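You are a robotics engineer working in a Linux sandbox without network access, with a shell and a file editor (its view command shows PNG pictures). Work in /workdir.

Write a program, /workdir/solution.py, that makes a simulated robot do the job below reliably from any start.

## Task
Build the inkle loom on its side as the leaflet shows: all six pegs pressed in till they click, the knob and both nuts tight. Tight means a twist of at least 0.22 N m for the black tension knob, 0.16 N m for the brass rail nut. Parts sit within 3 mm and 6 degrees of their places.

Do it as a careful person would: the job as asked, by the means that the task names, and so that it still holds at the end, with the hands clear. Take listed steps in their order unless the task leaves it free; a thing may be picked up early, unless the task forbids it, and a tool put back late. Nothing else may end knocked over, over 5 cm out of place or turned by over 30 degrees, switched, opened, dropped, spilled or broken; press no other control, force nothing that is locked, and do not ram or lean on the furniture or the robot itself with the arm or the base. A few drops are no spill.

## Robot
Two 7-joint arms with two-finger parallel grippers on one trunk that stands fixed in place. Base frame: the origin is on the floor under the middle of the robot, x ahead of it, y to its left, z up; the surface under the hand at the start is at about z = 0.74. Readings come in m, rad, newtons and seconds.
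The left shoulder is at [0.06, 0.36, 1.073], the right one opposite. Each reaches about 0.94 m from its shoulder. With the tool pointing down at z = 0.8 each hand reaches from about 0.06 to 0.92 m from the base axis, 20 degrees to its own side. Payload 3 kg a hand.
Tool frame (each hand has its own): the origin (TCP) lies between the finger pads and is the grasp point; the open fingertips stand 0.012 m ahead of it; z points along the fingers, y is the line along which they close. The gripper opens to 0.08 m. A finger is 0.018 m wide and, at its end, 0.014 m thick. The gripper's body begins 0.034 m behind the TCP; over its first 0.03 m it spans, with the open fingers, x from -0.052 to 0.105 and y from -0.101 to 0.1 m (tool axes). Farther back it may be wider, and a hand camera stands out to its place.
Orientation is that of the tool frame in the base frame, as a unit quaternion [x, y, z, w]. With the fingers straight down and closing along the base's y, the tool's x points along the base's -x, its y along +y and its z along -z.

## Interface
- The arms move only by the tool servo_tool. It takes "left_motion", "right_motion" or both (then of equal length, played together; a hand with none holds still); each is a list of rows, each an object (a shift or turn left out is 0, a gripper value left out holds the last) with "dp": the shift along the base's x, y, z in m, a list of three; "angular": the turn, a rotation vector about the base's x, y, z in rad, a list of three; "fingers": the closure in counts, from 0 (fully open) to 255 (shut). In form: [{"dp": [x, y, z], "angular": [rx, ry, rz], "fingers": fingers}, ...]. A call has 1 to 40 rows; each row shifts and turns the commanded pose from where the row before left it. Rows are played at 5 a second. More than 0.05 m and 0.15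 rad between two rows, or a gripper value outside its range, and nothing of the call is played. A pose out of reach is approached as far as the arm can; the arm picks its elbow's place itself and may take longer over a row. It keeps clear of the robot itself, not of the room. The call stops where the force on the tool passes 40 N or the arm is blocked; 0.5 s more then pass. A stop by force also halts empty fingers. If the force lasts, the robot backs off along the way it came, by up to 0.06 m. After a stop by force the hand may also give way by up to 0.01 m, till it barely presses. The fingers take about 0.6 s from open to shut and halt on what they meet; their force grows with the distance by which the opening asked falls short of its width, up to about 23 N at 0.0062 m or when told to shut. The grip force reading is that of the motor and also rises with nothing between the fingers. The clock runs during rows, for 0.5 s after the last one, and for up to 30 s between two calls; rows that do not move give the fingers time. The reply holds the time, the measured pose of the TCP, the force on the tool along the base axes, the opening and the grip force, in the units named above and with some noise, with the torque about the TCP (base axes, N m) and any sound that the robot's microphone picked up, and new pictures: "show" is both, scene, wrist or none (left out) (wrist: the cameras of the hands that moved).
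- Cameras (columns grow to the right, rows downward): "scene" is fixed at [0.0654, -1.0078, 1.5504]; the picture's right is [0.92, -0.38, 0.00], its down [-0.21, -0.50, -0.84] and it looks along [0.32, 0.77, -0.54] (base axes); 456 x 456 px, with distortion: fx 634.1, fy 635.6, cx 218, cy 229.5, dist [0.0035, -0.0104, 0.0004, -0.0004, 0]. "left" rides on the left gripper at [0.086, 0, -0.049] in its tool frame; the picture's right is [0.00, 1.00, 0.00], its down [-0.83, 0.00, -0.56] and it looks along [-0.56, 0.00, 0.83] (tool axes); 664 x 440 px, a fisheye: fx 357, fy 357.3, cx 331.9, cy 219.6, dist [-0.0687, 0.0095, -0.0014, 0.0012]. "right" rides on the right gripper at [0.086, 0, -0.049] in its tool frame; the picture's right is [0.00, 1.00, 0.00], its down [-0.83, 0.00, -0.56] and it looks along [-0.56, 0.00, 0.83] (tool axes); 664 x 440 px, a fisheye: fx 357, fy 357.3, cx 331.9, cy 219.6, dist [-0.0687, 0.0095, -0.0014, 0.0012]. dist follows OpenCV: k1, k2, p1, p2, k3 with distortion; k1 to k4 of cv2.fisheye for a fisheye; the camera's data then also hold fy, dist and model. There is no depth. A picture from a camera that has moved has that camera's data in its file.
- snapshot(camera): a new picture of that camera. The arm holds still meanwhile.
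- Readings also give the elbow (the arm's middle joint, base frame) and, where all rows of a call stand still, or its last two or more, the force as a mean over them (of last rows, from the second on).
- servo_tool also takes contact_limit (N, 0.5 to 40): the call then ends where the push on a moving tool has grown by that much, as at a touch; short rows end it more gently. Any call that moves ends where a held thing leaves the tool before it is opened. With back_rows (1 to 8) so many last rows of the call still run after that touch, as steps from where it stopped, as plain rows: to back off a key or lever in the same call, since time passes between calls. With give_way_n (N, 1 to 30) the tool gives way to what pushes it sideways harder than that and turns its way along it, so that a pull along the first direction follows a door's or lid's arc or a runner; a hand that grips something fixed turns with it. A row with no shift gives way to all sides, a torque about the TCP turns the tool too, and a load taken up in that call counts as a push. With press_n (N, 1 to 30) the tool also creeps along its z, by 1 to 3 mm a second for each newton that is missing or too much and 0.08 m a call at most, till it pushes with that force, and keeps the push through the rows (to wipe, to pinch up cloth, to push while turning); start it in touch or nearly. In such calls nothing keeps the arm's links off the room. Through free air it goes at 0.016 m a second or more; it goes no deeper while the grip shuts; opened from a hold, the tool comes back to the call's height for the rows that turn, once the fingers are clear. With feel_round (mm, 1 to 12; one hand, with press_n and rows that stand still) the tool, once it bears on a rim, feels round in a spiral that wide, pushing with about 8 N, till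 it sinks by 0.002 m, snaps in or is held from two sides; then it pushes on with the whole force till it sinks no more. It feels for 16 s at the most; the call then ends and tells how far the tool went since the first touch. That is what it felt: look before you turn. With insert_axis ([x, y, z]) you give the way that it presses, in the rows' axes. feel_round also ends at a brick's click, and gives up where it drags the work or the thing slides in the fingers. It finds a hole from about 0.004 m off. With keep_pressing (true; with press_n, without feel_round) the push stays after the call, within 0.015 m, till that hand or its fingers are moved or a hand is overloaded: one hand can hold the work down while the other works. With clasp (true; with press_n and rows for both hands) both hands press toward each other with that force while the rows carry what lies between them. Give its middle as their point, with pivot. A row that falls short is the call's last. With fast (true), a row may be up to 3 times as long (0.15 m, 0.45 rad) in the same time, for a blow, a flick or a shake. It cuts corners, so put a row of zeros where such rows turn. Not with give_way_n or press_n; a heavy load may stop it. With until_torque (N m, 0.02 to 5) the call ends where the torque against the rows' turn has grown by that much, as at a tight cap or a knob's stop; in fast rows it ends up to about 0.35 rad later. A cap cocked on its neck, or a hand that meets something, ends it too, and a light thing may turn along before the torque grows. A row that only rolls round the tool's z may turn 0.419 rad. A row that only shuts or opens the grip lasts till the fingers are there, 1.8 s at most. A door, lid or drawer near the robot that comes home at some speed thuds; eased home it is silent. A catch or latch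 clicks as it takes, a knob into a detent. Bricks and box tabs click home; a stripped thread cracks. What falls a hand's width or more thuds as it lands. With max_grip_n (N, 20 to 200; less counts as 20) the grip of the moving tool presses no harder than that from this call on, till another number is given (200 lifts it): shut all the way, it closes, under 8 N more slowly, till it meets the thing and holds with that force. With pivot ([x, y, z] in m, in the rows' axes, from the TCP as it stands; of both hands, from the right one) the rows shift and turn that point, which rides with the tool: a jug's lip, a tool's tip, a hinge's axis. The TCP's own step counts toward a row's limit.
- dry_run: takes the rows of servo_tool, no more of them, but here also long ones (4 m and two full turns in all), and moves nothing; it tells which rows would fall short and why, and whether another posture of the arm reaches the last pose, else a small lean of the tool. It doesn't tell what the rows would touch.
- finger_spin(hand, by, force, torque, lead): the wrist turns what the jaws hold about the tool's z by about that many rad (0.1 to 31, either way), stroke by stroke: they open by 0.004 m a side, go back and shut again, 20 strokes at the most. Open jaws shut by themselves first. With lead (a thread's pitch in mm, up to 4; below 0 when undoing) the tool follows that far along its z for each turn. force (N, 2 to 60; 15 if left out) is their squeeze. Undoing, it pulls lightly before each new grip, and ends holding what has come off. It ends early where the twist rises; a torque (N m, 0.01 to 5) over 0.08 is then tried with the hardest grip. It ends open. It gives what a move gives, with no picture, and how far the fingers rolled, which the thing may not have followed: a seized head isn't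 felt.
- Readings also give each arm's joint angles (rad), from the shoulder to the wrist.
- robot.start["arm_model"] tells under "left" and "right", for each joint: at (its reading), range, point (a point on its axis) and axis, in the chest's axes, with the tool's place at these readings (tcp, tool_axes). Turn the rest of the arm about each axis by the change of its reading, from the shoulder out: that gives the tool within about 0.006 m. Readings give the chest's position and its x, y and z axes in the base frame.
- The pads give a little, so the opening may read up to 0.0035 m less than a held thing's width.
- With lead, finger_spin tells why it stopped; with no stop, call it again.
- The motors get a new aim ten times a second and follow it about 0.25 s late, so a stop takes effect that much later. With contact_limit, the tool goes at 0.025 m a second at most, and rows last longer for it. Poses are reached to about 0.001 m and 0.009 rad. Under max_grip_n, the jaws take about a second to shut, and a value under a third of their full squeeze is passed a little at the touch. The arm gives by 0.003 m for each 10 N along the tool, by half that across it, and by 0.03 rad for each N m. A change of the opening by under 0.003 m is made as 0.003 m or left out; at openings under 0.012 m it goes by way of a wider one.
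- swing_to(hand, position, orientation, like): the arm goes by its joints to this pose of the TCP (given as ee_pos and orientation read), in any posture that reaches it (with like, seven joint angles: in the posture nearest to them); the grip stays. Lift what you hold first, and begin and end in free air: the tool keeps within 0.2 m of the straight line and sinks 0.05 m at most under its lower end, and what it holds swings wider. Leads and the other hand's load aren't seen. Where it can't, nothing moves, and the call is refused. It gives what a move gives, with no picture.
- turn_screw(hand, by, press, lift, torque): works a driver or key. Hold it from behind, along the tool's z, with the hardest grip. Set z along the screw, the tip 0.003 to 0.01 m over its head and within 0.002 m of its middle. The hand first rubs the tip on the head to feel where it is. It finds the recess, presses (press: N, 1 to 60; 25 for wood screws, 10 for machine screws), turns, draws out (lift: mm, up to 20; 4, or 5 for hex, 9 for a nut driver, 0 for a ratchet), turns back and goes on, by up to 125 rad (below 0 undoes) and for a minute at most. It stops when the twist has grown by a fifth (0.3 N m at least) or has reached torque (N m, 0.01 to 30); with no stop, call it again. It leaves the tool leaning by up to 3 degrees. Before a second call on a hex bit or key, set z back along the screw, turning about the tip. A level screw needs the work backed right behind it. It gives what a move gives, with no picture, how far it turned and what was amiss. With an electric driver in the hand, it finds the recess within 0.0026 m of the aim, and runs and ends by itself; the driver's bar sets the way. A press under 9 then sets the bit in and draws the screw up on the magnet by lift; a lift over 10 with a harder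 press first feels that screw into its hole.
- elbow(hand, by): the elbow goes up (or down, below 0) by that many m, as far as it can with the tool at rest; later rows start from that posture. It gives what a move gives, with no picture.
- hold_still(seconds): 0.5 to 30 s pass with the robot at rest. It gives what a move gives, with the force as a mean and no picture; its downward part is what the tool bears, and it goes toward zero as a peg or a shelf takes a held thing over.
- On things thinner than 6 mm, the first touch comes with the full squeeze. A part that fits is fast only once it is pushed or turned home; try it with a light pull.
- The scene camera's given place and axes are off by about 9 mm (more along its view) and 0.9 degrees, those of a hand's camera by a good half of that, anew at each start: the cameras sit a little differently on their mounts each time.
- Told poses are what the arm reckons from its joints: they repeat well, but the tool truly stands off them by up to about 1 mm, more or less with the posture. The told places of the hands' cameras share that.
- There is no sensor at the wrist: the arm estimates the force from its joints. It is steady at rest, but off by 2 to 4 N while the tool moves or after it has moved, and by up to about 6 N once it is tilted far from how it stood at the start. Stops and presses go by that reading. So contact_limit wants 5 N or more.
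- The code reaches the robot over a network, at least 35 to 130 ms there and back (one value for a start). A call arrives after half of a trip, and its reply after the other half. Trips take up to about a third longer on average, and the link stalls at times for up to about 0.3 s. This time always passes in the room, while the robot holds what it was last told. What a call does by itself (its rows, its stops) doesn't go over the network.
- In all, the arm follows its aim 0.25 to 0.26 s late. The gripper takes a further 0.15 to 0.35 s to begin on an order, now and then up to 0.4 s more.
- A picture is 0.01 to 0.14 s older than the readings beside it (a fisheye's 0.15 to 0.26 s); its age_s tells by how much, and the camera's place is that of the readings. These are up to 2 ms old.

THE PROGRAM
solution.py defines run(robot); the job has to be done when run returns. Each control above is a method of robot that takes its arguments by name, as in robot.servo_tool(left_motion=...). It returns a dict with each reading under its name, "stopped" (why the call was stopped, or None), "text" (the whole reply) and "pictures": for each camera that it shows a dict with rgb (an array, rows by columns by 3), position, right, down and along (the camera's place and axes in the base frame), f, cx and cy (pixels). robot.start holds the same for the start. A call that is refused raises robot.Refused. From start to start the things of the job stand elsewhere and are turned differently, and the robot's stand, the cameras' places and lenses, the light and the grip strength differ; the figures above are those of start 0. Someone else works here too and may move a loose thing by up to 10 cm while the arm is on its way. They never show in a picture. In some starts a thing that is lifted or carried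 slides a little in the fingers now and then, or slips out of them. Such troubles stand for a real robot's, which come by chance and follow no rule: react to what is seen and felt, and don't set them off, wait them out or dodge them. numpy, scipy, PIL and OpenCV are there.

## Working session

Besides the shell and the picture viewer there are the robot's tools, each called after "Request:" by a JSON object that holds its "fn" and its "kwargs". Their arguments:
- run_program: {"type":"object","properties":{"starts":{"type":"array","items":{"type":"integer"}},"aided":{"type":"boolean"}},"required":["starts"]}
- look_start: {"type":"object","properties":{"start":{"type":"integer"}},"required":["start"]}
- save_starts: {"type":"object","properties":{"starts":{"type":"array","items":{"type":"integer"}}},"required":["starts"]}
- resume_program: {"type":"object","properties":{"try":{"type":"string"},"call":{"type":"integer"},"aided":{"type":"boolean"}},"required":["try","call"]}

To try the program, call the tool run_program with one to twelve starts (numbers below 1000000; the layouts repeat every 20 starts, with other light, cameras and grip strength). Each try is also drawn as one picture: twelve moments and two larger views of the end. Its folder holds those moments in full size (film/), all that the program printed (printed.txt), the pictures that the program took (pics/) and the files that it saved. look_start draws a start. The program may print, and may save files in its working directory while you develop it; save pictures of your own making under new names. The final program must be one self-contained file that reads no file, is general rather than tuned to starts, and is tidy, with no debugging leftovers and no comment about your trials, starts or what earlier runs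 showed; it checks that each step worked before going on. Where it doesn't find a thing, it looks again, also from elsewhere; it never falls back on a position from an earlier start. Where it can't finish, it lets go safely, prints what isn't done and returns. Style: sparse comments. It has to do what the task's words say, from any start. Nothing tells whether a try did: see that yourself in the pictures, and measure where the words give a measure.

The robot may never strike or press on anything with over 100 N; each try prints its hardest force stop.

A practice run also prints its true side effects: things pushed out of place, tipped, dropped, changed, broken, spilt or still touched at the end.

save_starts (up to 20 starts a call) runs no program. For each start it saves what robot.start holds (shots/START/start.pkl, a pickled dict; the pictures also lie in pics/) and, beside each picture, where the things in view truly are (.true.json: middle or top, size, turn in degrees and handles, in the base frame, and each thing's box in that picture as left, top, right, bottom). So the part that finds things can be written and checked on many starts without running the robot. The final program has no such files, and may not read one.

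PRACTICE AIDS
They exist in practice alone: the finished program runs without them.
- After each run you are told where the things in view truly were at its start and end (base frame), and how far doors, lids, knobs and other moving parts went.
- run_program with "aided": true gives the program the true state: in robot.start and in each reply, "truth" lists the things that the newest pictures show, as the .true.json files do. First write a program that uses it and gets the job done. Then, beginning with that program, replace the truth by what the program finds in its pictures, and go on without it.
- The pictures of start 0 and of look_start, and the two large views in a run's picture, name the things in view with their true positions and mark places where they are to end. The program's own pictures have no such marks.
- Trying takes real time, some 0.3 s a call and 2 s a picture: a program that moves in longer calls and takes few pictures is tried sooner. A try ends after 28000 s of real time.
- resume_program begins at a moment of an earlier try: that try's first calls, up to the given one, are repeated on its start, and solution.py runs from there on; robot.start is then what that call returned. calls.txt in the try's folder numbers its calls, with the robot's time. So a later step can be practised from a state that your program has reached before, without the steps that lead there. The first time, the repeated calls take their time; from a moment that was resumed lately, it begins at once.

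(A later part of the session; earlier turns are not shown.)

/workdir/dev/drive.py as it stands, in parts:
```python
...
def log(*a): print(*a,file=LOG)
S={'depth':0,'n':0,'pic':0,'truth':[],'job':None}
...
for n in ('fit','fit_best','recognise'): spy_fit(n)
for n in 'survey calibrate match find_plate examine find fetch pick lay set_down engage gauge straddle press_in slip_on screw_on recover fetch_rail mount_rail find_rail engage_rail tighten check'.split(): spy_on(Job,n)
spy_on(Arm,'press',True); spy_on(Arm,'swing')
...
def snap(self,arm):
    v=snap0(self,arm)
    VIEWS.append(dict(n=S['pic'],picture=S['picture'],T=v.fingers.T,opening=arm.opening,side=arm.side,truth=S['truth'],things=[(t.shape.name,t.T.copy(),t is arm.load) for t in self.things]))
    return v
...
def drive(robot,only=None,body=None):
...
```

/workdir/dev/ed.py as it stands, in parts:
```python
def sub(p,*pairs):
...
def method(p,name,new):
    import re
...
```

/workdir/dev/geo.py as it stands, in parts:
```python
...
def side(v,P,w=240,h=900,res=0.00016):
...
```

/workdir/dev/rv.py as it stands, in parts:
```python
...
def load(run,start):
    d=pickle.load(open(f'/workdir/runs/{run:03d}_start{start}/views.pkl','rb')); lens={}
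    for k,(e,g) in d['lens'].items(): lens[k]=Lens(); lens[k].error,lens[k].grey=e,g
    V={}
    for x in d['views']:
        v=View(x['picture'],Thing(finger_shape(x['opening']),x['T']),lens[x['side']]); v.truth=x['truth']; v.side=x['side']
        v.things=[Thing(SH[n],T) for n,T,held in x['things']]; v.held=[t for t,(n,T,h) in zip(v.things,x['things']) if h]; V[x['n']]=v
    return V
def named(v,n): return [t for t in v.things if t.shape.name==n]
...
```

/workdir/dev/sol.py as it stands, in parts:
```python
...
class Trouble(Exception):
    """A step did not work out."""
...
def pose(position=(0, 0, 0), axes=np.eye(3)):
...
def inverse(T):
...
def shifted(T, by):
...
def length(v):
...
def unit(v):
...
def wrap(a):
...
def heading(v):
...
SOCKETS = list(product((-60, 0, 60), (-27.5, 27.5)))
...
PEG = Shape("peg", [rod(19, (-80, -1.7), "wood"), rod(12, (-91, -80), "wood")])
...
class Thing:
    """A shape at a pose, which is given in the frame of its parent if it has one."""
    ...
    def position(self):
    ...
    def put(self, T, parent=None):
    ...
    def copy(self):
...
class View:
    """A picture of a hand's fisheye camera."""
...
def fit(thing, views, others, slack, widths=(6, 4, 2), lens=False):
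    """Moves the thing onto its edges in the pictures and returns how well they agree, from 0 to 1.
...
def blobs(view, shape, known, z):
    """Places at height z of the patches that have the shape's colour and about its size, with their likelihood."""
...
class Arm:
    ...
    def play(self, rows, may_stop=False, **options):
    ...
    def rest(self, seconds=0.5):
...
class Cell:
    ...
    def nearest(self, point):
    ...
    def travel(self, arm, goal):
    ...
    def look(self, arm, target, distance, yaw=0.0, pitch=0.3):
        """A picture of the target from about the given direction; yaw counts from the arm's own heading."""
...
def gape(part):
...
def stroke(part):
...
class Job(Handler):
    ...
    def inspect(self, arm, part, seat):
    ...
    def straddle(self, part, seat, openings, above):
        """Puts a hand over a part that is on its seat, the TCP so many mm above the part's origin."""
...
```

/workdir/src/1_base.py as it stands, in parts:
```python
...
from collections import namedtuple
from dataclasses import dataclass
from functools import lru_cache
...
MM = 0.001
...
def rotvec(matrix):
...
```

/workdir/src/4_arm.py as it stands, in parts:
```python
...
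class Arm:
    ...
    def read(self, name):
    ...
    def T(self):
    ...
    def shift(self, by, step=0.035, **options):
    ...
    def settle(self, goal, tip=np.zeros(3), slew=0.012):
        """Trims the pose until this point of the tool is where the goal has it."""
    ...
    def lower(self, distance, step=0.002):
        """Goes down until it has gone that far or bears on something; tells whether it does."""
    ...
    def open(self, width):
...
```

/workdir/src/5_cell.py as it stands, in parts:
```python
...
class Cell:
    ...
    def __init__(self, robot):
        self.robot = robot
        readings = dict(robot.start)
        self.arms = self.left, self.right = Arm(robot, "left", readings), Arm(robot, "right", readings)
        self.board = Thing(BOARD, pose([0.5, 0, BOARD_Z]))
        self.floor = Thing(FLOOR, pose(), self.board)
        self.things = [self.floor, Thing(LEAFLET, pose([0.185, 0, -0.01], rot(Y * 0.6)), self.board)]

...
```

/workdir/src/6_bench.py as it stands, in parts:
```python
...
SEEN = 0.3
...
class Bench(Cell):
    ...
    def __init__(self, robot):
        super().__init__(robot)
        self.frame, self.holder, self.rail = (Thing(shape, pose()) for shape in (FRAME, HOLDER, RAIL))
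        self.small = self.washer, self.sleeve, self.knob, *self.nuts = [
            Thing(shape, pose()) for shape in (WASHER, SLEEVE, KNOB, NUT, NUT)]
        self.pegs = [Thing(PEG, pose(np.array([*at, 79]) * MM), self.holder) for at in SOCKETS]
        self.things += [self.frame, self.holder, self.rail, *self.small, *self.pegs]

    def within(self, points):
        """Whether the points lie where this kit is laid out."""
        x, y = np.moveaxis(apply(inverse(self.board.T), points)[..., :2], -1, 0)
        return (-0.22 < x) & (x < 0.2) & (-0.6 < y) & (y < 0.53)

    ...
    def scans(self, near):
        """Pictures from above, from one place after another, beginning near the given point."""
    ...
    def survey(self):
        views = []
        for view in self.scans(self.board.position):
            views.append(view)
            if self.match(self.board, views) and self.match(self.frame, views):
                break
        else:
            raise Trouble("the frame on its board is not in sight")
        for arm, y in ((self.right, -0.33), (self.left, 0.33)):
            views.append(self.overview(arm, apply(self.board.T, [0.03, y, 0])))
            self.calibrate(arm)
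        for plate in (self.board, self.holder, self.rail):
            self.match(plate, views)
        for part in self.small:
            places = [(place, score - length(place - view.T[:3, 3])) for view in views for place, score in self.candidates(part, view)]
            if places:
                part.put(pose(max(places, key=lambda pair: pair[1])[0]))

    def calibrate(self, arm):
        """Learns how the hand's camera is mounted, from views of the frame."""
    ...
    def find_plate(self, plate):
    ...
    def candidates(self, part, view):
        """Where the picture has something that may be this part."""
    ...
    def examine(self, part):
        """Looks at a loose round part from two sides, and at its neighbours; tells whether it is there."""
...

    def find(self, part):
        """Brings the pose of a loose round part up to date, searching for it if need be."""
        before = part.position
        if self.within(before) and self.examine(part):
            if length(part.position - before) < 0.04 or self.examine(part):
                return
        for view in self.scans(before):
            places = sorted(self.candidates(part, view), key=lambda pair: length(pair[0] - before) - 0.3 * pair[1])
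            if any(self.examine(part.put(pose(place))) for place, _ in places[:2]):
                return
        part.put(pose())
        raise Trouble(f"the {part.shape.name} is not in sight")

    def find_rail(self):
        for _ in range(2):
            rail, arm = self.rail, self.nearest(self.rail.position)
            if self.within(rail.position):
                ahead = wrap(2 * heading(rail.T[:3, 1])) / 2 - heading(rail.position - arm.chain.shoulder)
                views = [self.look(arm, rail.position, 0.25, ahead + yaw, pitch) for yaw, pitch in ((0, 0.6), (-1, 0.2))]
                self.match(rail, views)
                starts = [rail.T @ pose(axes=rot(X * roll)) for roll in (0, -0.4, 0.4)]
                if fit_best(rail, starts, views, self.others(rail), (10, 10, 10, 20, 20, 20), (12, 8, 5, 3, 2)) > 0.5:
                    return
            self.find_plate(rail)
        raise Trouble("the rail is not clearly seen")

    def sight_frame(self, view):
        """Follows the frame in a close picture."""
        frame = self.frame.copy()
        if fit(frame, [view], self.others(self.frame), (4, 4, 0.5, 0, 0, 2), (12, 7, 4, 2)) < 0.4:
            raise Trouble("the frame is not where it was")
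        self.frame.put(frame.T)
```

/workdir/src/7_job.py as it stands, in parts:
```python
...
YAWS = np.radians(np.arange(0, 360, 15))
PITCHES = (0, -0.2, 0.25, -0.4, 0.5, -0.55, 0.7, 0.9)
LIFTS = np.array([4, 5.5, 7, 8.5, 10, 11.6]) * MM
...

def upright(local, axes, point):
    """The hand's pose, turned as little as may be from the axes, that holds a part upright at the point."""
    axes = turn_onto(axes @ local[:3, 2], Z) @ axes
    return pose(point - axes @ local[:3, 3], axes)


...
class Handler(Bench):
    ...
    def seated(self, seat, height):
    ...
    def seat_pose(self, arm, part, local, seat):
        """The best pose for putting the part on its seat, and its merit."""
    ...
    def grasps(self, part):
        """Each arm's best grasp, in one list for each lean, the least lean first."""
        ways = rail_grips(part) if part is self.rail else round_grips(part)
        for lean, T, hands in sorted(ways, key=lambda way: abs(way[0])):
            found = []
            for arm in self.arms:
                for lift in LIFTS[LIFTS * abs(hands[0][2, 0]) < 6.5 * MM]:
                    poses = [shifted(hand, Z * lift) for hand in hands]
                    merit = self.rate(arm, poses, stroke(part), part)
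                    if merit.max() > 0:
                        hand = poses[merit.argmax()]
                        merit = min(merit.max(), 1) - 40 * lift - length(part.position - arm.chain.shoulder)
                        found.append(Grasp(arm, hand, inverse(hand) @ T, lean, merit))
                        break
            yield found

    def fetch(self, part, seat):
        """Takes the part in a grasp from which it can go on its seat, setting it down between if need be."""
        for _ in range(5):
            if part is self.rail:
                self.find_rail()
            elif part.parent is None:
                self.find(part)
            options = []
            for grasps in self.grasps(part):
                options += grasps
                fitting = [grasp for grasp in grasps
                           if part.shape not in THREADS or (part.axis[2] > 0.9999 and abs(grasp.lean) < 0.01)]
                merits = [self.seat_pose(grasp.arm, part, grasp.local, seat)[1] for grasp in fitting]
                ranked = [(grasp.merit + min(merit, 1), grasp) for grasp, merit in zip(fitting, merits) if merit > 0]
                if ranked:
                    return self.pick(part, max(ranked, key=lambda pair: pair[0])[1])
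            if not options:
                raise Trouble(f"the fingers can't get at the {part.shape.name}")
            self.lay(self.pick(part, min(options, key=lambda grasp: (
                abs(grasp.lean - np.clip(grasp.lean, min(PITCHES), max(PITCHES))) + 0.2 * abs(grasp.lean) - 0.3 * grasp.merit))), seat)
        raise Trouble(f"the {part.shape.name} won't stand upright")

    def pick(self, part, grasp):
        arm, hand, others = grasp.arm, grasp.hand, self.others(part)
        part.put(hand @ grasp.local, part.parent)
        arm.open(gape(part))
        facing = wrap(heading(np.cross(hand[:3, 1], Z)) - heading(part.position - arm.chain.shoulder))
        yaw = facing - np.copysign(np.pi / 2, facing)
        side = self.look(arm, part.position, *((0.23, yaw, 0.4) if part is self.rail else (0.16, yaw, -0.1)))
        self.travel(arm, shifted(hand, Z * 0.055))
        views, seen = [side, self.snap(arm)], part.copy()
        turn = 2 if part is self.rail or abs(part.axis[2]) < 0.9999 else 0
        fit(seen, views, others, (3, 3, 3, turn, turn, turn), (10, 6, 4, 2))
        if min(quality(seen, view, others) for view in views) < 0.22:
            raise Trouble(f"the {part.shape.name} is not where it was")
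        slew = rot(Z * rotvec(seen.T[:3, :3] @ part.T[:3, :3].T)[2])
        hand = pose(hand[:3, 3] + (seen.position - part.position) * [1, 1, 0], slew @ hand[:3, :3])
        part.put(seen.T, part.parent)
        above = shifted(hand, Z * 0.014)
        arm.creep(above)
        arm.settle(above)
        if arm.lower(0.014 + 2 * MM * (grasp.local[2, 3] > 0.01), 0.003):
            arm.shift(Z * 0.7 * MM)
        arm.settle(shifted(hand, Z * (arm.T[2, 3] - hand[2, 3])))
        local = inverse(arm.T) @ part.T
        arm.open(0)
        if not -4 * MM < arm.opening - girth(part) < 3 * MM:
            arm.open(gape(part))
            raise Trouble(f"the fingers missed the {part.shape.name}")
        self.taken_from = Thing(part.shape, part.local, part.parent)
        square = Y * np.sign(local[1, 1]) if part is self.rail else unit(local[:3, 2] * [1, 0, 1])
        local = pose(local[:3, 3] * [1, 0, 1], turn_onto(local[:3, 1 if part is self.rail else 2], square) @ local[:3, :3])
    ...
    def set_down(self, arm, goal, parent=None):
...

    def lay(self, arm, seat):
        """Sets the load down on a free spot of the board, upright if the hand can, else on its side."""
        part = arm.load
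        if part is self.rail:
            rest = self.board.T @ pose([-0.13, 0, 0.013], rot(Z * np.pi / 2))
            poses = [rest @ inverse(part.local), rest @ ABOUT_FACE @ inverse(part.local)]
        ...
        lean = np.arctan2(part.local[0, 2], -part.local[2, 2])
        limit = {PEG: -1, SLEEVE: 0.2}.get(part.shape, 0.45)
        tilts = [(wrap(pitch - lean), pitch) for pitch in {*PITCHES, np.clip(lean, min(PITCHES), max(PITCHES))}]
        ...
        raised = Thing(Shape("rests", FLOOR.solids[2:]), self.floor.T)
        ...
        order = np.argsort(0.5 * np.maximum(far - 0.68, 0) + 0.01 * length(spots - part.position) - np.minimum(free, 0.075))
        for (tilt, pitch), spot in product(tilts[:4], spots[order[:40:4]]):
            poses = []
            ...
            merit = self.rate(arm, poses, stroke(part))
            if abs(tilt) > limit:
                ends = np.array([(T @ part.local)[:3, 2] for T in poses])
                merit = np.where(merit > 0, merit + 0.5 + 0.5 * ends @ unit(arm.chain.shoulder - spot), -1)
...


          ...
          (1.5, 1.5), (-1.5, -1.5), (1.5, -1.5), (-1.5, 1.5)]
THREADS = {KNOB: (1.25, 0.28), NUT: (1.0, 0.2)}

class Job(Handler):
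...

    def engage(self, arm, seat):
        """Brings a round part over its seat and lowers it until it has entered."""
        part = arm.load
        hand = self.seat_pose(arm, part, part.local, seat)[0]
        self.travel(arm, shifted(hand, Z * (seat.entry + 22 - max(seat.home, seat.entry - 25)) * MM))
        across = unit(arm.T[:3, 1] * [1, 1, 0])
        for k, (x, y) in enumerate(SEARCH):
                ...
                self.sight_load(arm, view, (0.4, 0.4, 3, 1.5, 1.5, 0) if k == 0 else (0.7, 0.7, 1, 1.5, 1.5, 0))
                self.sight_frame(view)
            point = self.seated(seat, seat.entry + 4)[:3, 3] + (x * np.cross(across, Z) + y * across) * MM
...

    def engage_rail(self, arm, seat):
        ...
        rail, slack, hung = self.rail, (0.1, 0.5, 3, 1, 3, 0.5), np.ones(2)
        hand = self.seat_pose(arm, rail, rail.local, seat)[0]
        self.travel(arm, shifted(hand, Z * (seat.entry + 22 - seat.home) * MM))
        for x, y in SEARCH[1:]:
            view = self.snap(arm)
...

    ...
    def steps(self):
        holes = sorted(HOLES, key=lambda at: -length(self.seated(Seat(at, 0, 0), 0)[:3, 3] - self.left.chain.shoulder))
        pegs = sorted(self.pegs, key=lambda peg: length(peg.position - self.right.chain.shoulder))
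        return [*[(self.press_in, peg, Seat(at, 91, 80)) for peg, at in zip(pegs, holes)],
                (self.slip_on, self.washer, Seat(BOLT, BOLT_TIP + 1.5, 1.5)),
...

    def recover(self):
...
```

```bash
cd /workdir && cat dev/ed.py && python3 - <<'E'
import sys; sys.path.insert(0,'dev')
from ed import *
method('src/4_arm.py','lower','''    def lower(self, distance, step=0.002, up=Z):
        """Goes down until it has gone that far or bears on something; tells whether it does."""
        goal, left = self.T[:3, 3] @ up - distance, distance
        while True:
            stopped = self.shift(-left * up, step, may_stop=True, contact_limit=5)["stopped"]
            before, left = left, self.T[:3, 3] @ up - goal
            if not stopped:
                return left > 2 * MM
            if before - left < MM:
                return True
''')
sub('src/7_job.py',
('PITCHES = (0, -0.2, 0.25, -0.4, 0.5, -0.55, 0.7, 0.9)','PITCHES = (0, -0.2, 0.25, -0.4, 0.5, -0.55, 0.65, 0.78, 0.9)'),
('''def upright(local''','''def rise(hand):
    """The steepest way up in the plane of the fingers."""
    return unit(Z - hand[2, 1] * hand[:3, 1])


def upright(local'''),
('poses = [shifted(hand, Z * lift) for hand in hands]','poses = [shifted(hand, rise(hand) * lift) for hand in hands]'),
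('arm, hand, others = grasp.arm, grasp.hand, self.others(part)','arm, hand, up, others = grasp.arm, grasp.hand, rise(grasp.hand), self.others(part)'),
('self.travel(arm, shifted(hand, Z * 0.055))','self.travel(arm, shifted(hand, up * 0.055))'),
('(seen.position - part.position) * [1, 1, 0], slew','seen.position - part.position, slew'),
('above = shifted(hand, Z * 0.014)','above = shifted(hand, up * 0.014)'),
('''0.01), 0.003):
            arm.shift(Z * 0.7 * MM)
        arm.settle(shifted(hand, Z * (arm.T[2, 3] - hand[2, 3])))''','''0.01), 0.003, up):
            arm.shift(up * 0.7 * MM)
        arm.settle(shifted(hand, up * ((arm.T - hand)[:3, 3] @ up)))'''),
('limit = {PEG: -1, SLEEVE: 0.2}.get(part.shape, 0.45)','limit = {PEG: -1, SLEEVE: 0.2}.get(part.shape, np.pi)'),
('product(tilts[:4], spots[order[:40:4]])','product(tilts[:5], spots[order[:120:4]])'),
('if abs(tilt) > limit:\n                ends','if abs(tilt) > 0.45:\n                ends'),
('"""Sets the load down on a free spot of the board, upright if the hand can, else on its side."""','"""Sets the load down on a free spot of the board as upright as the hand can; a tall part else on its side."""'),
('''        for _ in range(5):
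            if part is self.rail:
                self.find_rail()
            elif part.parent is None:
                self.find(part)
''','''        if part.parent in self.arms:
            return part.parent
        for _ in range(6):
            if part.parent is None:
                self.find(part)
'''),
('''        arm = self.load''','''        arm = self.load''') if 0 else ('''        others = self.XX''','''''') if 0 else ('''        self.travel(arm, shifted(hand, up * 0.055))
''','''        if part.parent is self.holder:
            self.sight(self.holder, side)
            hand = part.T @ inverse(grasp.local)
        self.travel(arm, shifted(hand, up * 0.055))
'''),
)
s=open('src/7_job.py').read().replace('self.sight_frame(view)','self.sight(self.frame, view)'); open('src/7_job.py','w').write(s)
method('src/6_bench.py','sight_frame','''    def sight(self, plate, view):
        """Follows the frame or the holder in a close picture."""
        seen = plate.copy()
        if fit(seen, [view], self.others(plate), (4, 4, 0.5, 0, 0, 2), (12, 7, 4, 2)) < 0.4:
            raise Trouble(f"the {plate.shape.name} is not where it was")
        plate.put(seen.T)
''')
method('src/6_bench.py','candidates','''    def candidates(self, part, view, on_plates=False):
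        """Where the picture has something that may be this part."""
        stuff = part.shape.solids[0].stuff
        known = [thing for thing in self.others(part, self.floor) if any(solid.stuff == stuff for solid in thing.shape.solids)]
        z = 0.78 if part is self.sleeve or on_plates else 0.76
        found = blobs(view, part.shape, known if on_plates else [*known, self.frame, self.holder], z)
        return [(place, score) for place, score in found if self.within(place - 0.025 * X)]
''')
method('src/6_bench.py','find','''    def find(self, part):
        """Brings the pose of a loose part up to date, searching for it if need be."""
        if part is self.rail:
            return self.find_rail()
        before = part.position
        if self.within(before) and self.examine(part):
            if length(part.position - before) < 0.04 or self.examine(part):
                return
        for on_plates in (False, True):
            for view in self.scans(before):
                places = sorted(self.candidates(part, view, on_plates), key=lambda pair: length(pair[0] - before) - 0.3 * pair[1])
                if any(self.examine(part.put(pose(place))) for place, _ in places[:2]):
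                    return
        part.put(pose())
        raise Trouble(f"the {part.shape.name} is not in sight")

    def count_pegs(self):
        """Sees which sockets of the holder have a peg. The pegs that are missing are taken to lie loose."""
        self.find_plate(self.holder)
        middle = self.holder.position + 0.04 * Z
        views = [self.look(self.nearest(middle), middle, 0.24, yaw, 0.1) for yaw in (-0.9, 0.9)]
        waiting = sorted((peg for peg in self.pegs if peg.parent is not self.frame), key=lambda peg: peg.parent is None)
        full, others = self.socketed(), self.others(*waiting)
        fit(self.holder, views, self.others(self.holder, *waiting) + full, (4, 4, 0.5, 0, 0, 2))
        standing = [peg for peg in full if fit(peg, views, others, (1.5, 1.5, 1, 1, 1, 0), (4, 2)) > SEEN]
        for peg in waiting:
            peg.put(standing.pop(0).T, self.holder) if standing else peg.put(pose([*peg.position[:2], BOARD_Z]))
''')
sub('src/6_bench.py',('self.pegs = [Thing(PEG, pose(np.array([*at, 79]) * MM), self.holder) for at in SOCKETS]','self.pegs = self.socketed()'),
('''    def within(self''','''    def socketed(self):
        return [Thing(PEG, pose(np.array([*at, 79]) * MM), self.holder) for at in SOCKETS]

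    def within(self'''))
E
grep -n "def recover" -A32 src/7_job.py
```

```text
def sub(p,*pairs):
    p='/workdir/'+p; s=open(p).read()
    for a,b in pairs:
        assert s.count(a)==1,(p,a,s.count(a))
        s=s.replace(a,b)
    open(p,'w').write(s)
def method(p,name,new):
    import re
    p='/workdir/'+p; s=open(p).read()
    m=re.search(r'^( *)def %s\(.*?(?=^\n(?:\n*)(?:\1def |\1@|class |def |# ---|[A-Z_]+ =)|\Z)'%name,s,re.S|re.M)
    open(p,'w').write(s[:m.start()]+new+s[m.end():])
362:    def recover(self):
363-        for arm in self.arms:
364-            if arm.load:
365-                self.set_down(arm, self.taken_from.T @ inverse(arm.load.local), self.taken_from.parent)
366-        self.find_plate(self.frame)
367-
368-    def attempt(self, step, *arguments):
369-        for count in range(4):
370-            try:
371-                if count:
372-                    self.recover()
373-                return step(*arguments)
374-            except (Trouble, self.robot.Refused) as trouble:
375-                print(f"Trying again: {trouble}")
376-        raise Trouble("too many tries")
377-
378-    def build(self):
379-        self.survey()
380-        for step in self.steps():
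381-            self.attempt(*step)
382-        for arm in self.arms:
383-            self.park(arm)
384-
385-
386-def run(robot):
387-    Job(robot).build()
```

```bash
cd /workdir && python3 - <<'E'
import sys; sys.path.insert(0,'dev')
from ed import *
method('src/6_bench.py','socketed','''    def socketed(self):
        """A peg for each socket of the holder, beginning on the side of the frame."""
        pegs = [Thing(PEG, pose(np.array([*at, 79]) * MM), self.holder) for at in SOCKETS]
        return sorted(pegs, key=lambda peg: length(peg.position - self.right.chain.shoulder))
''')
method('src/6_bench.py','count_pegs','''    def count_pegs(self):
        """Sees which sockets of the holder have a peg, and searches for the pegs that are missing."""
        self.find_plate(self.holder)
        middle, full = self.holder.position + 0.04 * Z, self.socketed()
        views = [self.look(self.nearest(middle), middle, 0.24, yaw, 0.1) for yaw in (-0.9, 0.9)]
        waiting = [peg for peg in self.pegs if peg.parent in (None, self.holder)]
        lost = [peg.T for peg in waiting if peg.parent is None]
        fit(self.holder, views, self.others(self.holder, *waiting) + full, (4, 4, 0.5, 0, 0, 2))
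        standing = [peg for peg in full if fit(peg, views, self.others(*waiting), (1.5, 1.5, 1, 1, 1, 0), (4, 2)) > SEEN]
        for peg, seen in zip(waiting, standing):
            peg.put(seen.T, self.holder)
        for peg in waiting[len(standing):]:
            self.find(peg.put(lost.pop() if lost else self.holder.T))
''')
sub('src/6_bench.py',('''                part.put(pose(max(places, key=lambda pair: pair[1])[0]))
''','''                part.put(pose(max(places, key=lambda pair: pair[1])[0]))
        self.count_pegs()
'''))
s=open('src/7_job.py').read()
s=s[:s.index('    def recover(self):')]+'''    def recover(self, part, seat):
        """Sees where things are now. A load is put back, unless it was just the frame that had moved."""
        before = self.seated(seat, 0)
        self.find_plate(self.frame)
        if length((self.seated(seat, 0) - before)[:3, 3]) < 0.005:
            for arm in self.arms:
                self.put_back(arm)
        if part.shape is PEG:
            self.count_pegs()

    def attempt(self, step, *task):
        for count in range(TRIES):
            try:
                if count and task:
                    self.recover(*task)
                return step(*task)
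            except self.mishaps as trouble:
                if count == TRIES - 1:
                    raise
                print(f"Trying again, as {trouble}.")

    def build(self):
        todo = [*self.pegs, self.washer, self.sleeve, self.knob, self.rail, *self.nuts]
        try:
            self.attempt(self.survey)
            for step, part, seat in self.steps():
                self.attempt(step, part, seat)
                todo.remove(part)
            print("The loom is built.")
        except self.mishaps as trouble:
            print(f"Giving up, as {trouble}. Not done: {', '.join(part.shape.name for part in todo)}.")
        for action, arm in product((self.put_back, self.put_back, self.park), self.arms):
            with suppress(*self.mishaps):
                action(arm)


def run(robot):
    Job(robot).build()
'''
open('src/7_job.py','w').write(s)
sub('src/7_job.py',('THREADS = {','TRIES = 6\nTHREADS = {'),
('''        pegs = sorted(self.pegs, key=lambda peg: length(peg.position - self.right.chain.shoulder))
''',''),('zip(pegs, holes)','zip(self.pegs, holes)'),
('''    def lay(self''','''    def put_back(self, arm):
        if arm.load:
            self.set_down(arm, self.taken_from.T @ inverse(arm.load.local), self.taken_from.parent)

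    def lay(self'''),
('''    def engage(self''','''    def approach(self, arm, seat):
        hand, merit = self.seat_pose(arm, arm.load, arm.load.local, seat)
        if merit < 0:
            raise Trouble(f"the {arm.load.shape.name} can't get to its seat in this grasp")
        self.travel(arm, shifted(hand, Z * (seat.entry + 22 - max(seat.home, seat.entry - 25)) * MM))

    def engage(self'''),
('''        hand = self.seat_pose(arm, part, part.local, seat)[0]
        self.travel(arm, shifted(hand, Z * (seat.entry + 22 - max(seat.home, seat.entry - 25)) * MM))
''','''        self.approach(arm, seat)
'''),
('''        hand = self.seat_pose(arm, rail, rail.local, seat)[0]
        self.travel(arm, shifted(hand, Z * (seat.entry + 22 - seat.home) * MM))
''','''        self.approach(arm, seat)
'''))
sub('src/5_cell.py',('        self.robot = robot\n','        self.robot, self.mishaps = robot, (Trouble, robot.Refused)\n'))
sub('src/1_base.py',('from dataclasses','from contextlib import suppress\nfrom dataclasses'))
sub('dev/drive.py',("find_rail engage_rail","find_rail count_pegs engage_rail"))
E
./build.sh && cd dev && cat > t3.py <<'E'
from rv import *
import re
for s in '01':
    V=load(18,s)
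    L=open(f'../runs/018_start{s}/log.txt').read()
    for m in re.finditer(r'pick peg.*p(\d+) t',L):
        v=V[int(m[1])+1]; h=named(v,'holder')[0]; g=h.copy()
        q=fit(g,[v],[t for t in v.things if t is not h],(4,4,0.5,0,0,2),(12,7,4,2))
        print(s,m[1],round(q,2),(g.position-h.position)*1000,np.degrees(rotvec(g.T[:3,:3]@h.T[:3,:3].T))[2].round(2))
E
python3 t3.py
```

```text
0 13 0.84 [-0.201  1.056 -0.656] 0.01
0 17 0.9 [-0.518  0.928  0.242] 0.1
0 21 0.93 [-0.193  0.742  0.133] 0.19
0 25 0.94 [-0.365  0.085  0.113] 0.12
0 29 0.9 [ 0.104 -0.04  -0.114] 0.07
1 13 0.85 [ 0.18  -0.375 -0.258] 0.22
1 17 0.9 [ 0.041 -0.178 -0.368] 0.24
1 21 0.7 [ 0.192 -0.521 -0.4  ] 0.12
1 25 0.88 [ 0.084 -0.204 -0.32 ] 0.22
1 29 0.85 [ 0.036 -0.26  -0.596] 0.15
```

```bash
cd /workdir && df -h . | tail -1; du -sh runs; ls runs/020_start2/pics | head -8; python3 - <<'E'
import sys; sys.path.insert(0,'dev')
from ed import *
sub('dev/drive.py',("VIEWS.append(dict(n=S['pic'],picture=S['picture'],","VIEWS.append(dict(n=S['pic'],picture=dict(S['picture'],rgb=cv2.imencode('.png',S['picture']['rgb'])[1]),"))
sub('dev/rv.py',("        v=View(x['picture']","        if x['picture']['rgb'].ndim<3: x['picture']['rgb']=cv2.imdecode(x['picture']['rgb'],1)\n        v=View(x['picture']"))
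E
cat > solution.py <<'E'
import sys; sys.path.insert(0,'/workdir/dev')
from drive import *
def probe(job,part,seat):
    arm=job.straddle(part,seat,stroke(part),4)
    def series(tag,steps):
        y0=heading(arm.T[:3,1]); out=[]
        for d in steps:
            arm.play([{'angular':[0,0,-d]}],may_stop=True); r=arm.rest(0.5)
            out.append('%d:%.2f%s'%(-1000*wrap(heading(arm.T[:3,1])-y0),arm.read('torque')[2],'!' if 'heard' in r['text'] else ''))
        log('PROBE',tag,*out)
    series('free',[0.02]*4+[-0.02]*4)
    arm.open(0); r=arm.rest(1); log('PROBE grip',r[arm.side+'_finger_force'],arm.opening,arm.read('torque')[2])
    series(part.shape.name,[0.01]*8+[0.03]*6+[-0.02]*3)
    arm.open(gape(part)); job.inspect(arm,part,seat)
so=Job.screw_on
def screw_on(self,part,seat):
    so(self,part,seat)
    if part is not self.nuts[1]: probe(self,part,seat)
Job.screw_on=screw_on
def run(robot): drive(robot)
E
```

```text
/dev/vda        252G  3.0G   79G   4% /
1.3G	runs
000_left.json
000_left.png
000_right.json
000_right.png
000_scene.json
000_scene.png
009_right.json
009_right.png
```

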